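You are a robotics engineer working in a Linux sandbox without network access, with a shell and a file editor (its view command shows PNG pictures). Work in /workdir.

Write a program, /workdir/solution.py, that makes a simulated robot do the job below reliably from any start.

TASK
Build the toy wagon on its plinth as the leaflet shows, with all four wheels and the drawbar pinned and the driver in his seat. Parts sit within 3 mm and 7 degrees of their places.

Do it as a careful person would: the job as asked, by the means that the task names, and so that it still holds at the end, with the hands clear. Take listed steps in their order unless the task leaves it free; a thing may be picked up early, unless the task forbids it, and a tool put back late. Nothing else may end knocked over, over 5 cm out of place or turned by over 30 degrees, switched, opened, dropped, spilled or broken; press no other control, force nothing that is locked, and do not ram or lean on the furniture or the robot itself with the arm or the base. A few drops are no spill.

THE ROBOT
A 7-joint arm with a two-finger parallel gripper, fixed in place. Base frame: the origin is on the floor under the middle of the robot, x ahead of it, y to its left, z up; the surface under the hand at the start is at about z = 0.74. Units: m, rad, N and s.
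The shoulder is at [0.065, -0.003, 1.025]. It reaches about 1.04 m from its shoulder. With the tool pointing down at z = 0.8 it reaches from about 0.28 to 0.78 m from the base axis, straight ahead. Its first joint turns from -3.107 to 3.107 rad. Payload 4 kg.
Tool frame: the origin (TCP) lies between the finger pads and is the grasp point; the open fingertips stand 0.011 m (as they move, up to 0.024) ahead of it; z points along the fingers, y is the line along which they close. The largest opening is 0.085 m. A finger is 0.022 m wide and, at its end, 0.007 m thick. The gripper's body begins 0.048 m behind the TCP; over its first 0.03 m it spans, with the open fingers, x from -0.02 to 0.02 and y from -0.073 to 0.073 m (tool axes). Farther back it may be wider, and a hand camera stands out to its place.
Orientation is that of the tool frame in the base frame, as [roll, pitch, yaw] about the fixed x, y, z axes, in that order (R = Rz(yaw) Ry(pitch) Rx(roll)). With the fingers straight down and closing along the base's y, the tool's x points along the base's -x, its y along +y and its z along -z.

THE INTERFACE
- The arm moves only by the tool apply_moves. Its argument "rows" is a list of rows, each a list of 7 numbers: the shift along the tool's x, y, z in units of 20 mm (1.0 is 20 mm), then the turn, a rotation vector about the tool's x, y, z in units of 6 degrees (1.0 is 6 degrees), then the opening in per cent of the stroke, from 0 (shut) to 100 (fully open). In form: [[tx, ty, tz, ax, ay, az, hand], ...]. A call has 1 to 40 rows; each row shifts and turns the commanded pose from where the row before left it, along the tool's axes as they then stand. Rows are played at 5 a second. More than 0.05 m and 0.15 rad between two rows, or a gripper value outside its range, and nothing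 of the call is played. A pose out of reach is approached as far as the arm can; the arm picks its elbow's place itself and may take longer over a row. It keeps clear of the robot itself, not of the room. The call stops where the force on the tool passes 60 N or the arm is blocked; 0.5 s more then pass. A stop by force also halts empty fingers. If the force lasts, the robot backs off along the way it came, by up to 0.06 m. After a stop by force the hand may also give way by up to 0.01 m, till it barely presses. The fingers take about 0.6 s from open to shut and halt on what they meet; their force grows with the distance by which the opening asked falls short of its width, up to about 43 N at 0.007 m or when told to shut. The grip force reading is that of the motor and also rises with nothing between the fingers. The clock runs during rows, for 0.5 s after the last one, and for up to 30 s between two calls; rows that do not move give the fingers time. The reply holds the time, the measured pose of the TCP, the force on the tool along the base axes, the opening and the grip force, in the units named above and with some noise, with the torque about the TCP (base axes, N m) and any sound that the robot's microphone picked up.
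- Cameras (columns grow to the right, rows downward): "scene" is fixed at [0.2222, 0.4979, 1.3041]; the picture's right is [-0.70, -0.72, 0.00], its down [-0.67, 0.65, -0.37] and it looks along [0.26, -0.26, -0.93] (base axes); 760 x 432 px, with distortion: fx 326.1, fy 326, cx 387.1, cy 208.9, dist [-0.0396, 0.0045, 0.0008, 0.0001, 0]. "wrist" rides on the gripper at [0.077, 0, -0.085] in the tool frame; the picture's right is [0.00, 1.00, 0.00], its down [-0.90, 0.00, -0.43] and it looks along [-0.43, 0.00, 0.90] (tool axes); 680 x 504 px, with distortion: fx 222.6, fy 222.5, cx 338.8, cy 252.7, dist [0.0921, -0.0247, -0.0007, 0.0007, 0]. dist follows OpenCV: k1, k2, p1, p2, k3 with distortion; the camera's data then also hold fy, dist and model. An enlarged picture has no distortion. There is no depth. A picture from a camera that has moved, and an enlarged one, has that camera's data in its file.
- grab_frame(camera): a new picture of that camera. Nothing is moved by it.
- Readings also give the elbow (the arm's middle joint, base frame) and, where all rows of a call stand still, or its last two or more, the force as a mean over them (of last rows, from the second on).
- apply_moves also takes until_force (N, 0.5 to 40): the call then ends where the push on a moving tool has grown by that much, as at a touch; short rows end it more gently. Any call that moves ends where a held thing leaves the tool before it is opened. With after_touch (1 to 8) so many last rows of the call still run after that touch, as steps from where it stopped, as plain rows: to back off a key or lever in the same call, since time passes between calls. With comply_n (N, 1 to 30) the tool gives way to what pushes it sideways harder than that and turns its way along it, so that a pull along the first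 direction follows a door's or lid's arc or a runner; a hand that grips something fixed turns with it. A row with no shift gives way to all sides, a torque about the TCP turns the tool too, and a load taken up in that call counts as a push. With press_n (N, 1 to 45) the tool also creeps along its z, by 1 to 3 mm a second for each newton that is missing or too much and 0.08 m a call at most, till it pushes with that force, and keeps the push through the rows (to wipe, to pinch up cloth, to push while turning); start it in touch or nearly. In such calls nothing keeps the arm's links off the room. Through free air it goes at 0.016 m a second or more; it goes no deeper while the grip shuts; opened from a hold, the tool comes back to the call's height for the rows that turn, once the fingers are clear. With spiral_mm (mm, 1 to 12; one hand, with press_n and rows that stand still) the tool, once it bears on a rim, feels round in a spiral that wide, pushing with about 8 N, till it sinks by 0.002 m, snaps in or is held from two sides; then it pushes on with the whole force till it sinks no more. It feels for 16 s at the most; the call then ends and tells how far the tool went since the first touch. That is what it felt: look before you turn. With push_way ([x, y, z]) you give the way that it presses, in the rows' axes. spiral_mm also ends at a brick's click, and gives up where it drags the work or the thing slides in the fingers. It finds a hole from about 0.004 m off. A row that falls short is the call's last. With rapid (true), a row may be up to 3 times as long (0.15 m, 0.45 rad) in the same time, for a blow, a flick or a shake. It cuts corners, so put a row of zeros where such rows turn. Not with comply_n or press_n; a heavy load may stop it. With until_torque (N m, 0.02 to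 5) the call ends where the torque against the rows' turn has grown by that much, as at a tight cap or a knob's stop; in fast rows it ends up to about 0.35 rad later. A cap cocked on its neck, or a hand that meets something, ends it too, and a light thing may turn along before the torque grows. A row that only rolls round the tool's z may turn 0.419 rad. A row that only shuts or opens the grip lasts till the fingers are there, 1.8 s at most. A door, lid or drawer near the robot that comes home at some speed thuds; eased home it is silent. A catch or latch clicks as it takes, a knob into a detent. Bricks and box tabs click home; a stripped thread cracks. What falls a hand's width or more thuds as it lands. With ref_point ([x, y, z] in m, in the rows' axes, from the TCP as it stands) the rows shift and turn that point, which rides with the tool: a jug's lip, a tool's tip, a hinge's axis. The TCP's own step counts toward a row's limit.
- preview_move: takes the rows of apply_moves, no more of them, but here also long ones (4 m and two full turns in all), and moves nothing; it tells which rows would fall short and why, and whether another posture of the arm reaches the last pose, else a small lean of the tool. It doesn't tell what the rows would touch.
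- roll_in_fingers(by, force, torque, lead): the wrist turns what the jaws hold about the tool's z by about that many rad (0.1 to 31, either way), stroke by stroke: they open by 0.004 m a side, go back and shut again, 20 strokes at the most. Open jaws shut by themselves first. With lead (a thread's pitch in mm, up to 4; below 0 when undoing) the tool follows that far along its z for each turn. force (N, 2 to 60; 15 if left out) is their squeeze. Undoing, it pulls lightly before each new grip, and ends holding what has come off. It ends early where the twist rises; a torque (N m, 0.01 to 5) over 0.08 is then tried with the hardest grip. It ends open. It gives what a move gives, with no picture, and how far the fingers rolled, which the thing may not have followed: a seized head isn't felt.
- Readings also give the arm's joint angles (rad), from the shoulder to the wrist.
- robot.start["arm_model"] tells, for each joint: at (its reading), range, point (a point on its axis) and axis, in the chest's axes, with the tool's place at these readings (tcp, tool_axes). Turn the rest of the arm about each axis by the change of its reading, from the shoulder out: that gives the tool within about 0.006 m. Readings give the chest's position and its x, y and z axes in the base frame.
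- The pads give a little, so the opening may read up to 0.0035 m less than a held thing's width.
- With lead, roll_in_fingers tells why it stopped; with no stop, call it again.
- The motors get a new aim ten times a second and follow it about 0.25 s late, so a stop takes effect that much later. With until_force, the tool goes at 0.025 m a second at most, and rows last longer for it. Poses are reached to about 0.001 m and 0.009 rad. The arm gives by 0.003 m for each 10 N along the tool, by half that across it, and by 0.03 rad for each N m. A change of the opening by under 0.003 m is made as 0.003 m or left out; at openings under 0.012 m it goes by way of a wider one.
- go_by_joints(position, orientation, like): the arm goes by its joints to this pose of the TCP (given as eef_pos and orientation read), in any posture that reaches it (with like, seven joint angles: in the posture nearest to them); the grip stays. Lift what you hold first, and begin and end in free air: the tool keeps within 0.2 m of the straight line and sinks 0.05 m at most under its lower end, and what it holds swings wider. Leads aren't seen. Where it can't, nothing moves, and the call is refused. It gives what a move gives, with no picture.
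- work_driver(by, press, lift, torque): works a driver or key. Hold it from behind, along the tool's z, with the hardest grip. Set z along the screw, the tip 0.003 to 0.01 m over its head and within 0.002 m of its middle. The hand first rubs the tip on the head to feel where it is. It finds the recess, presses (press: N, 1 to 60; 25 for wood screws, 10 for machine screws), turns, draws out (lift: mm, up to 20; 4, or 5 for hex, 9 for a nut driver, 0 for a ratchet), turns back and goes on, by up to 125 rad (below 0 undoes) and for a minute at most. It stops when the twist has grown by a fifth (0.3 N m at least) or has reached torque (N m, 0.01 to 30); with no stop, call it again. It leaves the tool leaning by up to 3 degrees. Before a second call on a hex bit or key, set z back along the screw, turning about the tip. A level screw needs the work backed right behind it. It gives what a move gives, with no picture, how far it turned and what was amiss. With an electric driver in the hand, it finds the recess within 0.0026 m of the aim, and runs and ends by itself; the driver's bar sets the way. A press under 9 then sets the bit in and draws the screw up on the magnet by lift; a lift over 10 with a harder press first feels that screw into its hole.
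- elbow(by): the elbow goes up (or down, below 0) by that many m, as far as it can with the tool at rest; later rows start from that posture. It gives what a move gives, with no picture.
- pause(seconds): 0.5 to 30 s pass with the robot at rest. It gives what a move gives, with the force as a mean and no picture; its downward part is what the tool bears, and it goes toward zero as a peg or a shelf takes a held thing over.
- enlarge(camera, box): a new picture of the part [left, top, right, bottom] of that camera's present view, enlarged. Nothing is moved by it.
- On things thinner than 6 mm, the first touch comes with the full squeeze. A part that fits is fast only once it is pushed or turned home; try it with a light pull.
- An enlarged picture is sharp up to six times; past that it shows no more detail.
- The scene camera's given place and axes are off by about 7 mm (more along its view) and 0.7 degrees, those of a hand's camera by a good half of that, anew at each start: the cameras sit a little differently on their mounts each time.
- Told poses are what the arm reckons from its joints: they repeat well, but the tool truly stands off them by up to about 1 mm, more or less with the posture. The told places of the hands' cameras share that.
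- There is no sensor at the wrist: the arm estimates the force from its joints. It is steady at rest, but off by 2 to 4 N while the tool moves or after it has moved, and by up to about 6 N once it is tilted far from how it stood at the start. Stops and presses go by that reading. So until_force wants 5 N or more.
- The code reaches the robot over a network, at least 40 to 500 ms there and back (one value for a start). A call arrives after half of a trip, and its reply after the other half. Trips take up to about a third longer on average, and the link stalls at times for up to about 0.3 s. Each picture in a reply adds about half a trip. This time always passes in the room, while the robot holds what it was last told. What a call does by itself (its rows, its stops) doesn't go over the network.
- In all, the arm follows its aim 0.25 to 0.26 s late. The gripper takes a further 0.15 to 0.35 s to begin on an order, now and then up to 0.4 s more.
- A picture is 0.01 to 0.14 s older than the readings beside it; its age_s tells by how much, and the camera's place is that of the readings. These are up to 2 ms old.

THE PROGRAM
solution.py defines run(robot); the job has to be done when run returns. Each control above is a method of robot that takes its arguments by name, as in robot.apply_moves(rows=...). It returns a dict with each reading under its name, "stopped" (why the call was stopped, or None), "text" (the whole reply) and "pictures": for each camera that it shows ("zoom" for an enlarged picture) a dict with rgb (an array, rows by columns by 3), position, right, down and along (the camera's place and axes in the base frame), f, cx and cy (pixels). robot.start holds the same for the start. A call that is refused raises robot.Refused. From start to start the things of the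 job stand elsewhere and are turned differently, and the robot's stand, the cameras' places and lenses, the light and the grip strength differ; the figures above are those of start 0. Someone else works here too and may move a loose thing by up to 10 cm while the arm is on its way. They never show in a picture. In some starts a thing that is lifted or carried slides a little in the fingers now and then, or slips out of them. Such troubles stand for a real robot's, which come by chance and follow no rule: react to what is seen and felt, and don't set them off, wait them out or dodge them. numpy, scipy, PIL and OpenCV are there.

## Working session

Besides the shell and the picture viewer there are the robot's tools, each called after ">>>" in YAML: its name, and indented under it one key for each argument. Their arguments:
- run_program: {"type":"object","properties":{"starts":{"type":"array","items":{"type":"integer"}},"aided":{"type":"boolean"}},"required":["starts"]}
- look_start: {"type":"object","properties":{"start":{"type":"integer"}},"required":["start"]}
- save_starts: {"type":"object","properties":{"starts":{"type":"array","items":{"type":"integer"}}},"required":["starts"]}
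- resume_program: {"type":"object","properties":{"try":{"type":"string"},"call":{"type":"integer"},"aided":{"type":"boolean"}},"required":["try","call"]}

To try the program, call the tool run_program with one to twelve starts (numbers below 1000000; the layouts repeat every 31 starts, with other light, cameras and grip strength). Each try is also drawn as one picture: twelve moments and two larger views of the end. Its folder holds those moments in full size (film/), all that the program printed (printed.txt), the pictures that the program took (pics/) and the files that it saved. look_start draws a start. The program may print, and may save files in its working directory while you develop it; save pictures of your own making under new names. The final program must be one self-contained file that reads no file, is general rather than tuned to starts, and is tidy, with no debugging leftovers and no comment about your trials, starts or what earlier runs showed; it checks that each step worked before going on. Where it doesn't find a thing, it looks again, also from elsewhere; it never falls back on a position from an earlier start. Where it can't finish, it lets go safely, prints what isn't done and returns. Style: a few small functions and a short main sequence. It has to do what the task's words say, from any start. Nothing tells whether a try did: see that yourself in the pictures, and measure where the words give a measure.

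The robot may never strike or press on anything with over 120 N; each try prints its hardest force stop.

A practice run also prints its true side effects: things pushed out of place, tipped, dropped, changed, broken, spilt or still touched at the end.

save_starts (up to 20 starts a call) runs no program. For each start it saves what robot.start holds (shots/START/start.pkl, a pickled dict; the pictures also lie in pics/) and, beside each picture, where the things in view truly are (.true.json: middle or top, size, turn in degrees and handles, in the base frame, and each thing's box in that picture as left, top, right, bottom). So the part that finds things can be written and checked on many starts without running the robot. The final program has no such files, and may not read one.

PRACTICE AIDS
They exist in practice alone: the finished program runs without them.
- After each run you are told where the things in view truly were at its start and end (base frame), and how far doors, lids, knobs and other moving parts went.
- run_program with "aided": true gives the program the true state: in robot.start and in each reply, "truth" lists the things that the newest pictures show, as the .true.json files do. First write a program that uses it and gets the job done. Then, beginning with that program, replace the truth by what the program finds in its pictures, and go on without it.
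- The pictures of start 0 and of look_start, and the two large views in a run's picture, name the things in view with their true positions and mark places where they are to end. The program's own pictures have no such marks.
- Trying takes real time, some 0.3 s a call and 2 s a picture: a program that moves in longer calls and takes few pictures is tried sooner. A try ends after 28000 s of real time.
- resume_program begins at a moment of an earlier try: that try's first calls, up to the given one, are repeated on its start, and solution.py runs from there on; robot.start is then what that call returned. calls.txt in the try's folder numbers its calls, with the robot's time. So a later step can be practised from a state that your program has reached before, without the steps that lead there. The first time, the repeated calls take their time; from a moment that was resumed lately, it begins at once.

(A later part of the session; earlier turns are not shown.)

```bash
cd /workdir && cat src/20_shapes.py src/25_kit.py
```

```text
# ---------------------------------------------------------------- shapes

GREY, WOOD, BROWN, RED, BLUE, YELLOW = range(6)
OUTLINE, CREASE, RIM = range(3)
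CORNERS = np.array(list(product((-1, 1), repeat=3)))


class Shape:
    """A rigid body: solids that hide and hinder, balls that fill it, hulls to draw it and edge samples to fit it."""

    def __init__(self, step=1.5):
        self.step = step
        self.solids, self.hulls = [], []
        self.balls, self.corners = np.zeros((0, 4)), np.zeros((0, 3))
        self.edges = np.zeros((0, 14))  # point, tangent, the normals of both faces, colour, sort of edge

    def add_edges(self, points, tangents, one, other, colour, sort):
        columns = np.broadcast_arrays(points, tangents, one, other)
        self.edges = np.vstack([self.edges, np.hstack([*columns, np.tile([colour, sort], (len(points), 1))])])

    def add_solid(self, pose, half, is_round, corners, colour):
        self.solids.append((pose, half, is_round))
        self.hulls.append((corners, colour))
        self.corners = np.vstack([self.corners, corners])
        radius = half.min()
        room = (half - radius) * ((0.7, 0.7, 1) if is_round else 1)
        grid = [np.linspace(-r, r, min(int(np.ceil(1.3 * r / radius)) + 1, 16)) for r in room]
        inner = [[*moved(pose, centre), radius] for centre in product(*grid)]
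        outer = [[*corner, 0] for corner in corners[::2 if is_round else 1]]
        self.balls = np.vstack([self.balls, inner, outer])

    def box(self, xs, ys, zs, colour=GREY, at=np.eye(4)):
        low, high = np.sort([xs, ys, zs]).T
        half, pose = (high - low) / 2, at @ frame((high + low) / 2)
        self.add_solid(pose, half, False, moved(pose, CORNERS * half), colour)
        for k, i, j in product(range(3), (-1, 1), (-1, 1)):
            along, one, other = np.roll(pose[:3, :3].T, -k, axis=0) * [[1], [i], [j]]
            a, b, c = np.roll(half, -k)
            points = pose[:3, 3] + one * b + other * c + np.outer(middles(2 * a, self.step) * a, along)
            self.add_edges(points, along, one, other, colour, CREASE)
        return self

    def turned(self, profile, colour=GREY, at=np.eye(4)):
        """A body of revolution about z; the profile lists (height, radius) from the bottom up."""
        profile = np.array([(profile[0][0], 0), *profile, (profile[-1][0], 0)], float)
        slopes, turn = unit(np.diff(profile, axis=0)), at[:3, :3].T
        for (height, radius), before, after in zip(profile[1:], slopes, slopes[1:]):
            if before[1] * after[0] > before[0] * after[1]:
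                out = ring(max(12, int(2 * np.pi * radius / self.step)))
                faces = [(out * rise - Z * flare) @ turn for rise, flare in (before, after)]
                self.add_edges(moved(at, out * radius + Z * height), np.cross(Z, out) @ turn, *faces, colour, OUTLINE)
        for (z0, r0), (z1, r1), (rise, flare) in zip(profile, profile[1:], slopes):
            if z1 > z0:
                corners = moved(at, np.vstack([ring(16) * r0 + Z * z0, ring(16) * r1 + Z * z1]))
                half = np.array([min(r0, r1), min(r0, r1), (z1 - z0) / 2])
                self.add_solid(at @ frame(Z * (z0 + z1) / 2), half, True, corners, colour)
                faces, out = ring(60), unit(ring(60) + np.roll(ring(60), 1, axis=0))
                faces = (faces * rise - Z * flare) @ turn
                for share in (middles(z1 - z0, self.step) + 1) / 2:
                    points = moved(at, out * (r0 + (r1 - r0) * share) + Z * (z0 + (z1 - z0) * share))
                    self.add_edges(points, (Z * rise + out * flare) @ turn, faces, np.roll(faces, 1, axis=0),
                                   colour, OUTLINE)
        return self

    def hole(self, centre, radius, colour=GREY, facing=Z):
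        out = moved(frame(turn=turn_between(Z, facing)), ring(20))
        self.add_edges(centre + out * radius, np.cross(facing, out), facing, -out, colour, RIM)
        return self

    def joined(self):
        """Drops the edges at which one box goes on as another."""
        past = 0.2 * (self.edges[:, 6:9] - self.edges[:, 9:12])
        gaps = [Thing(self, frame()).distance(self.edges[:, :3] + step) for step in (past, -past)]
        self.edges = self.edges[(np.minimum(*gaps) > 0) | (self.edges[:, 13] != CREASE)]
        return self

    @property
    def middle(self):
        return (self.corners.min(axis=0) + self.corners.max(axis=0)) / 2


class Thing:
    """A shape at a pose."""

    def __init__(self, shape, pose):
        self.shape, self.pose = shape, pose

    @property
    def middle(self):
        return moved(self.pose, self.shape.middle)

    @property
    def corners(self):
        return moved(self.pose, self.shape.corners)

    def distance(self, points):
        """How far the points are from the surface, below 0 inside."""
        nearest = np.full(len(points), np.inf)
        for pose, half, is_round in self.shape.solids:
            over = np.abs(moved(inv(self.pose @ pose), points))
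            over = np.column_stack([norm(over[:, :2]), over[:, 2]]) - half[1:] if is_round else over - half
            nearest = np.minimum(nearest, norm(np.maximum(over, 0)) + np.minimum(over.max(axis=1), 0))
        return nearest

    def hides(self, points, eye, grown):
        """Which of the points the thing, grown by a margin, hides from the eye."""
        hidden = np.zeros(len(points), bool)
        for pose, half, is_round in self.shape.solids:
            back, half = inv(self.pose @ pose), half + grown
            start = moved(back, points)
            way = moved(back, eye) - start + 1e-9
            enter, leave = np.sort([(-half - start) / way, (half - start) / way], axis=0)
            if is_round:
                a, b = dot(way[:, :2], way[:, :2]), dot(way[:, :2], start[:, :2])
                root = np.sqrt(np.maximum(b * b - a * (dot(start[:, :2], start[:, :2]) - half[0] ** 2), 0))
                enter[:, :2], leave[:, :2] = ((-b - root) / a)[:, None], ((-b + root) / a)[:, None]
            hidden |= np.maximum(enter.max(axis=1), 0) < np.minimum(leave.min(axis=1), 1)
        return hidden


def clearance(balls, poses, things, enough=12.0):
    """For each pose of a body of balls, its gap to the nearest of the things, up to enough."""
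    poses = np.asarray(poses).reshape(-1, 4, 4)
    points = (balls[:, :3] @ poses[:, :3, :3].transpose(0, 2, 1) + poses[:, None, :3, 3]).reshape(-1, 3)
    radii = np.tile(balls[:, 3], len(poses))
    gaps, feet, low_enough = np.full(len(poses), float(enough)), points[:, 2] - radii, np.arange(len(points))
    for thing in sorted(things, key=lambda thing: -thing.corners[:, 2].max()):
        low, high = thing.corners.min(axis=0) - enough, thing.corners.max(axis=0) + enough
        near = low_enough = low_enough[feet[low_enough] < high[2]]
        for k in (1, 0):
            near = near[np.abs(points[near, k] - (low[k] + high[k]) / 2) - radii[near] < (high[k] - low[k]) / 2]
        if len(near):
            np.minimum.at(gaps, near // len(balls), thing.distance(points[near]) - radii[near])
    return gaps


def lowest(balls, poses):
    """For each pose of a body of balls, the height of its lowest point."""
    return (poses[..., 2, :3] @ balls[:, :3].T - balls[:, 3]).min(axis=-1) + poses[..., 2, 3]


# ---------------------------------------------------------------- the hand

STROKE = 85.0
PAD_HALF_WIDTH = 11.0
PLAY, LEAST_PLAY = 9.0, 5.0  # by how much the fingers stand wider than a part as they come and go


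def fingertip(opening):
    """How far the fingertips stand ahead of the tool's origin; they swing on links."""
    return np.sqrt(57.15 ** 2 - (opening / 2 - 5.7) ** 2) - 32.9


@lru_cache(None)
def finger_shape(opening):
    shape, tip, pad = Shape(step=100), fingertip(opening), opening / 2
    for side in (frame(), frame(turn=Z * np.pi)):
        shape.box((-PAD_HALF_WIDTH, PAD_HALF_WIDTH), (pad, pad + 7), (tip - 38, tip), at=side)
        shape.box((-8, 8), (pad + 3, pad + 14), (tip - 40, tip - 7), at=side)
        shape.box((-15, 15), (pad + 2, pad + 32), (tip - 58, tip - 37), at=side)
        for width, start, end in ((20, (13, -84), (pad + 8, tip - 38)), (15, (57, -82), (pad + 27, tip - 48))):
            start, end = np.r_[0, start], np.r_[0, end]
            link = side @ frame(start, turn_between(Z, unit(end - start)))
            shape.box((-width, width), (-7, 10), (-6, norm(end - start)), at=link)
    return shape.box((-21, 21), (-42, 42), (-90, -48))


@lru_cache(None)
def hand_balls(opening):
    """The fingers with the gripper's body, the wrist and the cameras on both sides."""
    body = Shape(step=100).turned([(-150, 44), (-76, 44)]).turned([(-360, 52), (-150, 52)])
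    body.box((-95, -40), (-50, 50), (-205, -140))
    body.box((-25, 25), (-25, 25), (-30, 4), at=frame((77, 0, -85), Y * -25.5 * DEG))
    return np.vstack([finger_shape(opening).balls, body.balls + (0, 0, 0, 5)])
# ---------------------------------------------------------------- the kit

# The wagon's frame has its origin in the middle of the deck's top, x toward the tail and z up.
BENCH_HEIGHT = 740.0
BOARD, BENCH, AXLE = -63.0, -75.0, -28.0
BOARD_X, BOARD_Y = (-230, 110), (-440, 440)
AXLE_ENDS = list(product((62, -62), (1, -1)))
HITCH_HOLE = (-88, 0)
SEAT_HOLES = [(-52, 18), (-52, -18)]
STAKE_HOLES = list(product((82, -8), (28, -28)))
DECK_HOLES = np.array([HITCH_HOLE, *SEAT_HOLES, *STAKE_HOLES], float)


def chassis_shape():
    shape = Shape(step=2.5).box((-100, 100), (-40, 40), (-16, 0), WOOD).box((-100, -74), (-20, 20), (-35, -16), WOOD)
    for (x, y), radius in zip(DECK_HOLES, (2.8, 4.3, 4.3, 5.3, 5.3, 5.3, 5.3)):
        shape.hole((x, y, 0), radius, WOOD)
    for x in (-62, 62):
        shape.box((x - 12, x + 12), (-48, 48), (-40, -16), WOOD)
    for x, side in AXLE_ENDS:
        shape.turned([(47, 6), (86.5, 6), (88, 4.5)], WOOD, frame((x, 0, AXLE), X * -side * np.pi / 2))
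        out = ring(20)
        rim = out * 2.65 + np.outer(np.sqrt(36 - (2.65 * out[:, 0]) ** 2), Z) + (x, side * 77.5, AXLE)
        shape.add_edges(rim, unit(np.roll(rim, 1, axis=0) - np.roll(rim, -1, axis=0)), Z, -out, WOOD, RIM)
    return shape


def block_shape(half_x, half_y, height, holes=(), radius=0):
    shape = Shape(step=2.5).box((-half_x, half_x), (-half_y, half_y), (-height, 0))
    for x, y in holes:
        shape.hole((x, y, 0), radius)
    return shape


class Kind:
    """A sort of part: its shape, the turns that leave it the same, the ways it can lie and the ways to grip it."""

    def __init__(self, name, count, colour, shape, ups, odd_ups=(), flips=(), is_round=False):
        self.name, self.count, self.colour, self.shape, self.is_round = name, count, colour, shape, is_round
        self.flips = np.array([frame(), *(frame(turn=axis * np.pi) for axis in flips)])
        spins = [frame(turn=Z * angle * DEG) for angle in range(0, 360, 15 if is_round else 360)]
        self.same = np.array([flip @ spin for flip in self.flips for spin in spins])
        self.ups, self.steady = unit(np.array([*ups, *odd_ups], float)), len(ups)
        self.grips, self.widths, self.costs = np.zeros((0, 4, 4)), np.zeros(0), np.zeros(0)

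    def grip(self, points, width, closing, toward, reach, leans, cost=0.0):
        """Adds grips about the points. The tool leans off toward by the leans (degrees, either way) about the
        closing line, and the foremost corner of the pads gets by reach beyond the point."""
        for point, lean, flip in product(points, sorted({*leans, *(-np.array(leans))}), (1, -1)):
            sin, cos = abs(np.sin(lean * DEG)), np.cos(lean * DEG)
            tool = axes_frame(closing * flip, moved(frame(turn=closing * lean * DEG), toward), point)
            inset = min(PAD_HALF_WIDTH, reach / 2 / max(sin, 1e-6))
            aside = (PAD_HALF_WIDTH - inset) * np.sign(tool[:3, 0] @ toward)
            tool = tool @ frame((-aside, 0, (reach - inset * sin) / cos - fingertip(width)))
            self.grips = np.append(self.grips, [tool], axis=0)
            self.widths, self.costs = np.append(self.widths, width), np.append(self.costs, cost)
        return self

    def lying(self, up, yaw, at):
        """Its pose when it rests with that direction up and its middle over a point of a level surface."""
        pose = frame(turn=Z * yaw) @ frame(turn=turn_between(up, Z))
        middle = moved(pose, self.shape.middle)
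        return shifted(pose, at - np.r_[middle[:2], moved(pose, self.shape.corners)[:, 2].min()])

    def aligned(self, target, pose):
        """Of the poses that are as good as the target, the one that is turned least from pose."""
        options = target @ self.flips
        if self.is_round:
            options = [frame(target[:3, 3], turn_between(pose[:3, 2], option[:3, 2])) @ shifted(pose, -pose[:3, 3])
                       for option in options]
        return min(options, key=lambda option: angle_between(option, pose))


def pin_kind():
    shape = Shape(1.0).turned([(0, 1.3), (3, 2.5), (26, 2.5), (26, 4), (33, 4), (33, 6.5), (34, 7), (43.5, 7),
                               (45, 6.2), (46, 4.2)], BROWN)
    kind = Kind("linchpin", 5, BROWN, shape, [X], [Z, -Z, (1, 0, 0.145), (1, 0, -0.4), (1, 0, -1)], is_round=True)
    kind.grip([(-6.5, 0, 38.5)], 14, Y, -Z, 4.0, (0,), 0.5)
    kind.grip([(-7.3, 0, 39)], 14, Y, -Z, 5.0, (15,), 4)
    kind.grip([(0, 0, 38.5)], 14, Y, -X, 5.5, (0, 15, 30, 38, 45, 52, 60))
    kind.grip([(0, 0, 32), (0, 0, 45)], 14, Y, -X, 5.5, (0,), 1)
    kind.grip([(0, 0, 38.5)], 14, Y, -Z, 5.5, (0, 16, 24))
    kind.grip([(0, 0, 38.5)], 14, Y, -X, 3.5, (0, 20, 32, 45), 6)
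    kind.grip([(0, 0, 49)], 14, Y, -X, 3.5, (0,), 6)
    kind.grip([(0, 0, 19.5)], 8, Y, -X, 4.0, (0, 8), 4)
    kind.grip([(0, 0, 12.5)], 5, Y, -X, 4.5, (0, 8, 20, 45), 4)
    kind.grip([(0, 0, 2)], 5, Y, -X, 4.5, (0,), 7)
    kind.grip([(0, 0, 12.5), (0, 0, 4)], 5, Y, -X, 3.0, (0, 8, 20, 32), 11)
    kind.grip([(0, y, 23) for y in (-7, 0, 7)], 46, Z, -X, 3.5, (0,), 12)
    return kind.grip([(0, 0, 12)], 5, Y, Z, 8.0, (0, 20), 4)


def wheel_kind():
    shape = Shape(2.0).turned([(-12, 10), (-11, 11), (-6, 11), (-6, 27.5), (-4.5, 29), (4.5, 29), (6, 27.5), (6, 11),
                               (11, 11), (12, 10)], RED)
    kind = Kind("wheel", 4, RED, shape, [Z], [X, (0.33, 0, 0.94)], [X], is_round=True)
    kind.grip([(0, 0, 0)], 58, Y, -X, 12.0, (0, 8, 16))
    return kind.grip([(0, 0, 0)], 58, Y, -Z, 9.0, (0, 20, 35, 45, 55), 1)


def stake_kind():
    shape = Shape().turned([(0, 3.5), (1.5, 5), (12, 5), (12, 7.5), (18, 7.5), (19.5, 6.3), (24, 7.5), (44, 7.5),
                            (48.5, 6.3), (50, 7.5), (56, 7.5), (56, 5), (66.5, 5), (68, 3.5)], WOOD)
    kind = Kind("stake", 4, WOOD, shape, [X], is_round=True)
    kind.grip([(0, 0, 46)], 15, Y, -Z, 12.0, (0, 10, 20, 30))
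    kind.grip([(0, 0, 36)], 15, Y, -X, 6.0, (0, 20, 35, 45, 55), 1)
    kind.grip([(0, 0, 18), (0, 0, 50)], 15, Y, -X, 5.0, (0, 20, 35, 45, 55), 3)
    kind.grip([(0, 0, 9), (0, 0, 59)], 15, Y, -X, 4.5, (0,), 4)
    kind.grip([(0, y, 34) for y in (-8, -5, 5, 8)], 68, Z, -X, 3.5, (0,), 5)
    return kind.grip([(0, 0, -2), (0, 0, 70)], 10, Y, -X, 4.5, (0, 10), 6)


def driver_kind():
    shape = Shape().turned([(0, 8.5), (1.5, 10), (27, 10), (30, 8), (32, 5.5)], YELLOW)
    shape.turned([(32, 5.5), (33.5, 7.6), (36, 9), (40, 9), (44, 7.5)], WOOD)
    shape.turned([(44, 12), (46, 12), (46, 8), (52, 7.1), (53, 6)], GREY)
    kind = Kind("driver", 1, YELLOW, shape, [Z, (1, 0, 0.047)], is_round=True)
    kind.grip([(0, 0, 45)], 24, Y, -Z, 9.0, (0, 10, 20, 30), 1)
    kind.grip([(0, 0, 20)], 20, Y, -X, 7.0, (0, 20, 35, 45, 55))
    kind.grip([(0, 0, 8)], 20, Y, -X, 5.0, (0, 20, 35, 45), 5)
    kind.grip([(0, y, 26.5) for y in (-7, 0, 7)], 53, Z, -X, 5.0, (0,), 6)
    return kind.grip([(0, 0, 45), (0, 0, 50)], 24, Y, -X, 7.0, (0, 20, 35, 45), 6)


def rail_kind():
    shape = Shape(2.5).box((-61, 61), (-10, 10), (-5.1, 5.1), BLUE)
    for x, side in product((-45, 45), (1, -1)):
        shape.hole((x, 0, 5.1 * side), 5.5, BLUE, Z * side)
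    kind = Kind("side rail", 2, BLUE, shape, [Z], [Y], [X, Y, Z])
    for x, cost in ((0, 0), (22, 1.5), (48, 5)):
        kind.grip([(x, 0, 0)], 20, Y, -Z, 4.0, (0, 10, 20, 30, 40), cost)
    return kind.grip([(64, 0, 0)], 20, Y, -Z, 4.0, (0,), 12)


def drawbar_kind():
    shape = Shape(2.0).box((-80, 10.6), (-8, 8), (-5, 5), BLUE).box((10.6, 14), (-6.9, 6.9), (-3.6, 3.6), BLUE)
    shape.box((-92, -80), (-21.5, 21.5), (-5, 5), BLUE).box((-90, -82), (-24, 24), (-3.3, 3.3), BLUE).joined()
    shape.hole(Z * 5, 3.3, BLUE).hole(Z * -5, 3.3, BLUE, -Z)
    kind = Kind("drawbar", 1, BLUE, shape, [Z], flips=[X])
    kind.grip([(-50, 0, 0)], 16, Y, -Z, 3.5, (0, 10, 20, 30, 40))
    kind.grip([(-86, 0, 0)], 48, Y, -Z, 3.5, (0, 15, 30), 4)
    return kind.grip([(-5, 0, 0)], 16, Y, -Z, 3.5, (0, 15, 30, 40), 4)


def seat_kind():
    shape = Shape().box((-15, 15), (-28, 28), (0, 18), BLUE).box((11.5, 15), (-28, 28), (18, 32), BLUE)
    shape.joined().hole((-1, 0, 18), 10.6, BLUE)
    for y in (-18, 18):
        shape.turned([(-10, 2.8), (-8.8, 4), (0, 4)], WOOD, frame(Y * y))
    kind = Kind("seat", 1, BLUE, shape, [-X, X, (-0.63, 0, 0.77), (0.63, 0, 0.77)], [Z, (0.47, 0, -0.88), Y, -Y])
    kind.grip([(0, 0, 9)], 56, Y, -Z, 6.5, (0, 10, 20, 30, 40))
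    kind.grip([(0, y, 9) for y in (-16, 0, 16)], 30, X, -Z, 4.0, (0, 15, 30), 2)
    kind.grip([(0, y, 10) for y in (-19, 19)], 30, X, -Z, 5.0, (38, 45, 52), 4)
    for x, z, _ in ring(20):
        kind.grip([(0, 0, 11 - 2 * z)], 56, Y, np.array([x, 0, z]), 3.5, (0,), 2)
    return kind


CHASSIS = chassis_shape()
PIN, WHEEL, STAKE, DRIVER = pin_kind(), wheel_kind(), stake_kind(), driver_kind()
RAIL, DRAWBAR, SEAT = rail_kind(), drawbar_kind(), seat_kind()
KINDS = (WHEEL, STAKE, RAIL, DRAWBAR, SEAT, DRIVER, PIN)


class Part(Thing):
    def __init__(self, kind, pose):
        super().__init__(kind.shape, pose)
        self.kind, self.score, self.is_close = kind, 1.0, False

    @property
    def centre(self):
        """About where its centre of mass is."""
        poses, halves, _ = zip(*self.shape.solids)
        return moved(self.pose, np.average(np.array(poses)[:, :3, 3], axis=0, weights=np.prod(halves, axis=1)))


class Slot:
    """Where a part sits in a host. out is the shift that just frees it; it may be let go by drop short of its seat.
    Into a tight slot, a part has to be twisted."""

    def __init__(self, kind, host, local, out, drop=0.0, is_tight=False):
        self.kind, self.host, self.local, self.drop, self.is_tight = kind, host, local, drop, is_tight
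        self.way, self.depth = unit(out), norm(out)

    @property
    def pose(self):
        return self.host.pose @ self.local

    def offset(self, part):
        """How far a part is out along the slot, how far aside of it, and by how much it is turned."""
        shift = part.pose[:3, 3] - self.pose[:3, 3]
        turn = angle_between(self.kind.aligned(self.pose, part.pose), part.pose)
        return shift @ self.way, norm(np.cross(shift, self.way)), turn

    def holds(self, part):
        if part.kind is not self.kind or norm(part.pose[:3, 3] - self.pose[:3, 3]) > self.depth + 4:
            return False
        out, aside, turn = self.offset(part)
        return -5 < out < self.depth and aside < 4 and turn < (28 if self.kind is STAKE else 15) * DEG
```

```bash
cd /workdir && cat src/45_wagon.py src/50_bench.py
```

```text
# ---------------------------------------------------------------- finding the wagon

def search_deck(arm):
    """Looks from where the hand is, then from all around, until the deck shows."""
    height = BENCH_HEIGHT - BENCH
    for bearing in (None, heading(arm.tool[:3, 3]), *(np.array([40, 0, -40, -80, 80]) * DEG)):
        if bearing is not None:
            at = (430 * np.cos(bearing), 430 * np.sin(bearing), height + 280)
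            arm.follow(arm.swing(arm.tool, upright(bearing, at) @ frame(turn=Y * 20 * DEG)))
        deck = spot_deck(arm.look(), height)
        if deck is not None:
            return deck
    raise Setback("the wagon's chassis is nowhere to be seen")


def measure_wagon(arm):
    """Feels the deck's height, then fits the chassis and the camera's mounting to views from three sides."""
    deck = search_deck(arm)
    arm.raise_elbow()
    if arm.is_wound():
        arm.unwind()
    first = np.copysign(np.pi / 2, arm.joints[6])

    def view_from(spin, height):
        pose = deck @ upright(spin, (-30, 0, height))
        if not np.isfinite(arm.strain(pose)):
            pose = deck @ frame((-30, 0, height), Y * -12 * DEG) @ upright(spin)
        arm.follow(arm.swing(arm.tool, pose) + [pose] * 2)
        return arm.look(Thing(CHASSIS, deck).corners, margin=15)

    views = [view_from(first, 190)]
    deck = spot_deck(views[0], deck[2, 3])
    if deck is None:
        raise Setback("the deck does not show from nearby")
    arm.asked = 30.0
    arm.move(deck @ upright(first, (-30, 0, fingertip(30) + 16)))
    if arm.move(shifted(arm.tool, -32 * Z), 0.8, until_force=6):
        raise Setback("the deck cannot be felt")
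    deck[2, 3] = arm.tool[2, 3] - fingertip(arm.opening)
    arm.asked = STROKE
    arm.move(shifted(arm.tool, 30 * Z))
    views += [view_from(spin, 55) for spin in (first, 0, -first)]
    chassis = Thing(CHASSIS, deck)
    board = moved(deck, [(x, y, BOARD) for x in range(-200, 100, 10) for y in range(-150, 150, 10)])
    tint = np.median(np.hstack([v.colours(v.pixels(board[v.shows(board, [chassis])])[None]) for v in views])[0], axis=0)
    white = (tint / tint.mean()).astype(np.float32)
    for view in views:
        view.rgb, view.blurs = view.rgb / white, {}
    error, score = fit_mount(chassis, views)
    if score < 0.6:
        raise Setback("the chassis does not fit the pictures")
    arm.white, arm.mount_error = arm.white * white, arm.mount_error @ error
    arm.rebase(frame(chassis.pose[:3, 3], Z * heading(chassis.pose[:3, 0])))
# ---------------------------------------------------------------- what is where

FREE, LEVEL = (6, 6, 6, 12, 12, 12), (5, 5, 0.2, 0.3, 0.3, 10)  # spreads of a part at any pose, and of one at rest
SURE = 0.5  # the share of a part's edges that has to be seen
INNER_BOARD = Thing(Shape(100).box(*(np.array([BOARD_X, BOARD_Y]) + (5, -5)), (-1, 0)), frame(Z * BOARD))
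COCKED = ((7, 11), (9, 21))  # how far out of its hole a stake may stick, and its lean there in degrees


def square(size):
    return np.ones((int(size) | 1,) * 2, np.uint8)


def outline_guesses(kind, view, evidence, pixel, level):
    """For each way that the kind can lie, the poses whose outlines take in most evidence around the pixel."""
    middle = view.at_height(pixel, level + 6)
    scale = 56 * view.grain(middle) / norm(np.ptp(kind.shape.corners, axis=0))
    window = cv2.warpAffine(evidence, np.c_[np.eye(2) * scale, 64 - pixel * scale], (128, 128))
    for up in kind.ups:
        trials = []
        for yaw in range(0, 360, 360 if kind.is_round and up[0] == 0 else 8):
            thing = Thing(kind.shape, kind.lying(up, yaw * DEG, middle - 6 * Z))
            stamp = view.draw(np.zeros((88, 88), np.float32), thing, [kind.colour], pixel - 44 / scale, scale)
            _, merit, _, spot = cv2.minMaxLoc(cv2.matchTemplate(window, stamp, cv2.TM_CCORR))
            shift = view.at_height(pixel + (np.array(spot) - 20) / scale, level + 6) - middle
            trials.append((merit / scale ** 2, Part(kind, shifted(thing.pose, shift))))
        merits = np.array([trial[0] for trial in trials])
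        peaks = np.all([merits >= np.roll(merits, k) for k in range(-6, 7)], axis=0)
        yield from (trials[k] for k in np.flatnonzero(peaks))


def tumbled_guesses(kind, evidence, middle):
    """The poses of any sort about the middle whose outlines take in most evidence in all views."""
    size, chance, windows = norm(np.ptp(kind.shape.corners, axis=0)), np.random.default_rng(0), []
    for view in sorted(evidence, key=lambda view: norm(view.eye - middle))[:2]:
        scale = 56 * view.grain(middle) / size
        corner = view.pixels(middle) - 48 / scale
        window = cv2.warpAffine(evidence[view], np.c_[np.eye(2), -corner] * scale, (96, 96))
        windows.append((view, window, corner, scale))

    def merit(pose):
        thing = Thing(kind.shape, pose @ frame(-kind.shape.middle))
        return sum(np.sum(window * view.draw(0 * window, thing, [kind.colour], *crop)) for view, window, *crop in windows)

    def improved(pose, spread):
        steps = chance.normal(size=(20, 2, 3)) * spread * chance.random((20, 2, 1))
        for shift, turn in steps:
            pose = max(pose, pose @ frame(shift * size / 3, turn), key=merit)
        return pose

    def best_of(poses):
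        for count in (20, 14, 10, 8, 6, 4):
            poses = [improved(pose, count / 60) for pose in sorted(poses, key=merit)[-count:]]
        return poses

    rough = best_of([frame(middle, turn) for turn in Rotation.from_quat(chance.normal(size=(500, 4))).as_rotvec()])
    fine = best_of([rough[-1] @ frame(turn=turn) for turn in Rotation.create_group("O").as_rotvec()])
    return [Part(kind, pose @ frame(-kind.shape.middle)) for pose in rough + fine]


def crossing(evidence, view, pixel):
    """The point behind a pixel at which the other views show most evidence too, or None if there is none."""
    points, support = np.array([view.at_height(pixel, height) for height in np.arange(BENCH + 5, 60, 3)]), 0
    for other in (other for other in evidence if other is not view):
        marks = cv2.GaussianBlur(np.maximum(evidence[other], 0), (0, 0), min(5 / other.grain(points[0]), 25))
        support += cv2.remap(marks, np.float32(other.pixels(points[None])), None, cv2.INTER_LINEAR)[0]
    return points[np.argmax(support)] if np.max(support) > 0.15 else None


def edge_guesses(view, is_bare, level):
    """The lying stakes whose outlines have most edges under them, where the view shows bare wood at that level."""
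    logs, trials = np.where(is_bare[..., None], np.log(view.blurred(1.0) + 5), np.nan), []
    logs[[0, -1]] = logs[:, [0, -1]] = np.nan
    middle = view.at_height(view.size / 2, level + 7.5)
    half = int(np.clip(view.size[0] * view.grain(middle) / 2, 40, 280))
    for yaw in np.radians(range(0, 180, 6)):
        plane = frame(middle, Z * yaw) @ frame((-half, -half, 0))
        across, along = (np.minimum(np.nan_to_num(norm(slope)), 0.08)
                         for slope in np.gradient(plan_view(view, logs, plane, 2 * half), axis=(0, 1)))
        sides, steps = cv2.blur(across, (44, 3)), cv2.blur(along, (3, 10))
        merits = np.roll(sides, 8, axis=0) + np.roll(sides, -8, axis=0)
        merits *= np.median([np.roll(steps, at, axis=1) for at in (-34, -22, 22, 34)], axis=0)
        _, merit, _, spot = cv2.minMaxLoc(merits)
        trials.append((merit, STAKE.lying(X, yaw, moved(plane, (*spot, -7.5)))))
    return [pose for merit, pose in sorted(trials, key=lambda trial: -trial[0])[:5] if merit > 0.001]


def coverage(part, evidence):
    """From 0 to 1, how well a part's outline and the evidence near it cover each other in the views."""
    agreed = disputed = 0
    for view, marks in evidence.items():
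        own = view.draw(np.zeros(marks.shape, np.uint8), part, [part.kind.colour])
        gap = cv2.distanceTransform(1 - own, cv2.DIST_L2, 3)
        agreed += np.sum(marks[gap == 0] > 0)
        disputed += np.sum(marks[gap == 0] < 0) + np.sum(marks[(gap > 1) & (gap < 6 / view.grain(part.middle))] > 0)
    return agreed / (agreed + disputed + 1)


class Bench:
    """The jig around the chassis, the parts that have been seen, and the places where they belong."""

    def __init__(self):
        self.chassis = chassis = Thing(CHASSIS, frame())
        self.leaflet = Thing(Shape(100).box((-3, 30), (62, 500), (0, 330)), frame((135, 0, BENCH), Y * 25 * DEG))
        self.floors = [Thing(Shape(100).box(xs, ys, (-thickness, 0)), frame(Z * top)) for xs, ys, top, thickness in (
            ((-96, 96), (-36, 36), 0, 1), (BOARD_X, BOARD_Y, BOARD, 60), ((-250, 400), (-585, 585), BENCH, 200))]
        self.fixtures = [chassis, self.leaflet, Thing(block_shape(73, 43, 23), frame(Z * -40))]
        self.parts, self.holders = [], []
        for x, y in product((-50, 40), (-195, 195)):
            self.holders += [Slot(WHEEL, self.add_block((x, y, -51), 31.8, 15.9), frame(Z * 19, X * np.pi / 2), Z * 11)]
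        for kind, top, half, holes, radius, depth, drop in (
                (STAKE, (-17.5, 322.5, -48), (39, 39), list(product((-22.5, 22.5), repeat=2)), 5.6, 12, 3),
                (PIN, (-130, 305, -34), (13.9, 55.9), [(0, -40), (0, 0), (0, 40)], 3, 26, 8),
                (PIN, (-130, -285, -34), (13.9, 35.9), [(0, -20), (0, 20)], 3, 26, 8)):
            block = self.add_block(top, *half, holes, radius)
            self.holders += [Slot(kind, block, frame((*hole, -depth)), Z * depth, drop) for hole in holes]
        block = self.add_block((-160, -150, -50), 11.9, 31.9, [(0, -18), (0, 18)], 4.5)
        self.holders += [Slot(SEAT, block, frame(), Z * 10, 3)]
        self.homes = {fixture: fixture.pose for fixture in self.fixtures}
        self.places = [
            *(Slot(WHEEL, chassis, frame((x, side * 60.5, AXLE), X * np.pi / 2), Y * side * 39.5)
              for x, side in AXLE_ENDS),
            *(Slot(PIN, chassis, frame((x, side * 77.5, AXLE - 20)), Z * 26, is_tight=True) for x, side in AXLE_ENDS),
            Slot(DRAWBAR, chassis, frame((*HITCH_HOLE, -21.6)), X * -26),
            Slot(PIN, chassis, frame((*HITCH_HOLE, -26)), Z * 26, is_tight=True),
            *(Slot(STAKE, chassis, frame((*hole, -12)), Z * 12) for hole in STAKE_HOLES),
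            *(Slot(RAIL, chassis, frame((37, y, 49.1)), Z * 12) for y in (28, -28)),
            Slot(SEAT, chassis, frame((-52, 0, 0)), Z * 10),
            Slot(DRIVER, chassis, frame((-53, 0, 9)), Z * 9)]

    def add_block(self, top, half_x, half_y, holes=(), radius=0):
        self.fixtures.append(Thing(block_shape(half_x, half_y, top[2] - BOARD, holes, radius), frame(top)))
        return self.fixtures[-1]

    def others(self, *left_out):
        return [thing for thing in self.fixtures + self.parts if thing not in left_out]

    def slot_of(self, part):
        return next((slot for slot in self.places + self.holders if slot.holds(part)), None)

    def is_loose(self, thing):
        return thing in self.parts and not self.slot_of(thing)

    def part_in(self, slot):
        return next((part for part in self.parts if slot.holds(part)), None)

    def is_filled(self, slot):
        part = self.part_in(slot)
        return part is not None and np.all(np.array(slot.offset(part)) < (2.0, 2.2, 6 * DEG))

    def open_places(self):
        return [slot for slot in self.places if not self.is_filled(slot)]

    def missing(self):
        return [kind for kind in KINDS if sum(part.kind is kind for part in self.parts) < kind.count]

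    def evidence(self, view, colour):
        """1 where the view shows the colour and nothing known accounts for it, 0 where it can't tell, else -1."""
        rgb = view.blurred(1.0)
        like, (covered, owned) = likeness(rgb, colour), np.zeros((2, *rgb.shape[:2]), np.uint8)
        if colour == BROWN:
            around = cv2.morphologyEx(rgb[..., 1], cv2.MORPH_CLOSE, square(22 * view.f / (view.eye[2] - BOARD)))
            like = np.minimum(like, np.clip((1 - rgb[..., 1] / (around + 1)) / 0.22, 0, 1))
        if colour == WOOD:
            owned = view.draw(owned + 1, INNER_BOARD, ())
        alike = (WOOD, BROWN, RED, BLUE, YELLOW) if colour in (WOOD, BROWN) else (colour,)
        if WOOD in alike:
            view.draw(view.draw(owned, self.chassis), self.floors[0], None if colour == WOOD else ())
        for thing in (self.leaflet, view.fingers, *(part for part in self.parts if part.kind.colour in alike)):
            view.draw(owned, thing)
        for thing in self.others():
            view.draw(covered, thing)
        return np.float32(np.maximum(2 * like - 1, covered - 1.0) * (cv2.dilate(owned, square(3 + view.f / 90)) == 0))

    def patches(self, view, evidence):
        """The middles of the patches of evidence that are about as large as a part, with the levels under them."""
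        _, _, stats, centres = cv2.connectedComponentsWithStats(
            cv2.morphologyEx(np.uint8(evidence > 0.2), cv2.MORPH_OPEN, square(2 + view.f / 300)))
        for area, pixel in sorted(zip(stats[1:, 4], centres[1:]), key=lambda patch: -patch[0])[:12]:
            points = np.array([view.at_height(pixel, floor.pose[2, 3] + 6) for floor in self.floors])
            levels = [floor.pose[2, 3] for floor, point in zip(self.floors, points) if floor.distance([point]) < 35]
            if self.floors[1].distance([points[1] - 36 * Z]) < -20:
                levels.remove(BENCH)
            if levels and 70 < area * view.grain(points[1]) ** 2 < 12000:
                yield pixel, levels

    def identify(self, colour, evidence, view, pixel, levels):
        """The part that explains a patch best in all views: one that rests on a floor, else one at any pose."""
        guesses = [guess for kind, level in product(KINDS, levels) if kind.colour == colour
                   for guess in outline_guesses(kind, view, evidence[view], pixel, level)]
        guesses = sorted((guess for guess in guesses if self.misfit(guess[1]) < 9), key=lambda guess: -guess[0])
        parts = [self.rated(part, evidence) for merit, part in guesses[:10] if merit > 0.7 * guesses[0][0]]
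        if all(part.score < 0.6 for part in parts) and (middle := crossing(evidence, view, pixel)) is not None:
            parts += [self.rated(part, evidence) for kind in self.missing() if kind.colour == colour
                      for part in tumbled_guesses(kind, evidence, middle)]
        return max(parts, key=lambda part: part.score, default=None)

    def rated(self, part, evidence):
        """The part, fitted and scored by its edges, its outline and how it rests on what is around it."""
        gloss = 0.3 * (part.kind is DRIVER)  # the share of a part that may mirror the jig
        part.score = self.measure(part, list(evidence)) * min(coverage(part, evidence) / (1 - gloss), 1)
        part.score /= 1 + (self.misfit(part) / 5) ** 4
        return part

    def stake_on_wood(self, views):
        """The likeliest stake on the deck or the bench, where it does not stand out in colour."""
        (deck, _, bench), poses, parts = self.floors, [], []
        for view, (floor, cover) in product(views, ((deck, []), (bench, [INNER_BOARD, self.chassis]))):
            bare = view.draw(np.zeros(view.rgb.shape[:2], np.uint8), floor)
            for thing in (view.fingers, *cover, *self.others(self.chassis)):
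                if thing.corners[:, 2].max() > floor.pose[2, 3] + 5:
                    view.draw(bare, thing, ())
            poses += edge_guesses(view, cv2.erode(bare, square(3 + view.f / 90)) > 0, floor.pose[2, 3])
        for _ in range(2):
            parts = [Part(STAKE, pose) for pose in poses]
            for part in parts:
                part.score = self.measure(part, views) / (1 + (self.misfit(part) / 3) ** 4)
            parts.sort(key=lambda part: -part.score)
            poses = [part.pose @ frame(Z * along) for part in parts[:2] for along in range(-21, 22, 7)]
        if DEBUG and parts: print('   wood', parts[0].middle.round(1), parts[0].pose[:3, 2].round(2), round(parts[0].score, 2))
        return parts[0] if parts else None

    def misfit(self, part):
        """How far a part would float above, or sink into, what is around it."""
        return abs(clearance(part.shape.balls, part.pose, self.others(part) + self.floors)[0])

    def measure(self, part, views):
        """Fits a loose part to views from several places, level with what it lies on if that fits too."""
        others = self.others(part)
        part.pose, score = fit(part, views, FREE if len(views) > 1 else LEVEL, others, reach=5)
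        rested = self.rested(part)
        if rested is not None:
            pose, level_score = fit(Thing(part.shape, rested), views, LEVEL, others, reach=2)
            if level_score > 0.85 * score:
                part.pose, score = pose, max(score, level_score)
        return score

    def rested(self, part):
        """The part's pose set right onto a floor, or None if it doesn't seem to rest on one."""
        up, kind = part.pose[2, :3], part.kind
        turns = [frame(turn=Z * heading(up) * kind.is_round) @ flip for flip in kind.flips]
        nearest = max(np.vstack([moved(turn, kind.ups) for turn in turns]), key=up.dot)
        pose = frame(part.middle, turn_between(part.pose[:3, :3] @ nearest, Z)) @ shifted(part.pose, -part.middle)
        foot = Thing(part.shape, pose).corners[:, 2].min()
        level = min((floor.pose[2, 3] for floor in self.floors), key=lambda top: abs(top - foot))
        return shifted(pose, Z * (level - foot)) if nearest @ up > np.cos(7 * DEG) and -5 < foot - level < 3 else None

    def refit(self, host, views, *held):
        """Fits the chassis or a holder as the views show it, and takes along what it holds."""
        home = self.homes[host]
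        spread = (1.5, 1.5, 0.1 if host is self.chassis else 0.3, 0.05, 0.05, 0.4)
        pose, score = fit(Thing(host.shape, home), views, spread, [*self.others(host), *held], 3.5, home)
        if DEBUG: print('   host', (pose - self.homes[host])[:3, 3].round(1), round(turn_of(pose)[2] / DEG, 2), round(score, 2))
        if score > SURE:
            for part in [self.part_in(slot) for slot in self.places + self.holders if slot.host is host]:
                if part is not None:
                    part.pose = pose @ inv(host.pose) @ part.pose
            host.pose = pose
        return score > SURE

    def examine(self, slot, views):
        """Notes whether the views show a part in the slot, and how deep it sits."""
        along, across = (3, 0.4) if self.refit(slot.host, views) and slot in self.places else (0.5, 1.5)
        self.parts = [part for part in self.parts if not slot.holds(part)]
        spread, fits = np.r_[np.where(slot.way, along, across), 2, 2, 2], []
        least = 0.85 * edge_count(Part(slot.kind, slot.pose), views, self.others())
        poses = [shifted(slot.pose, slot.way * out) for out in np.arange(0, slot.depth - 1, 5.5)]
        if slot.kind is STAKE and slot in self.places:
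            poses += [slot.pose @ frame(Z * out, way * lean * DEG) for out, lean in COCKED for way in ring(10)]
        for pose in poses:
            part = Part(slot.kind, pose)
            part.pose, part.score = fit(part, views, spread, self.others(), reach=3, least=least)
            fits.append(part)
            if part.score > 0.8 or (len(fits) > 5 and fits[0].score > SURE):
                break
        part = max(fits, key=lambda part: part.score + 0.05 * (part is fits[0]))
        if DEBUG: print('   examine', slot.kind.name, slot.pose[:3, 3].round(), np.round(np.array(slot.offset(part)) / (1, 1, DEG), 1), round(part.score, 2))
        if part.score > SURE and slot.holds(part):
            self.parts.append(part)

    def track(self, views):
        """Follows the loose parts that the views take in, and forgets those that are no longer where they were."""
        for part in list(filter(self.is_loose, self.parts)):
            others = self.others(part)
            if any(view.shows(part.corners, others).mean() > 0.6 for view in views):
                part.pose, score = fit(part, views, LEVEL, others)
                if DEBUG: print('   track', part.kind.name, part.middle.round(1), round(score, 2))
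                if score < SURE:
                    self.parts.remove(part)

    def discover(self, views):
        """Adds the loose parts that the views show. Gives those that are in doubt, the likeliest first."""
        doubts = []
        for colour in (RED, BLUE, YELLOW, BROWN) + (WOOD,) * (STAKE in self.missing()):
            evidence = {view: self.evidence(view, colour) for view in views}
            for view in views:
                tried = [(-99, -99)]
                while patch := next((p for p in self.patches(view, evidence[view]) if norm(p[0] - tried).min() > 3), None):
                    tried.append(patch[0])
                    part = self.identify(colour, evidence, view, *patch)
                    if DEBUG and part: print('   blob', part.kind.name, part.middle.round(1), part.pose[2, :3].round(2), round(part.score, 2))
                    if part is not None and part.score > (0.45 if part.kind in self.missing() else 0.6):
                        self.parts.append(part)
                        evidence = {each: self.evidence(each, colour) for each in views}
                    elif part is not None:
                        doubts.append(part)
        if STAKE in self.missing() and (part := self.stake_on_wood(views)):
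            (self.parts if part.score > 0.6 else doubts).append(part)
        return sorted((part for part in doubts if part.score > 0.05), key=lambda part: -part.score)
```

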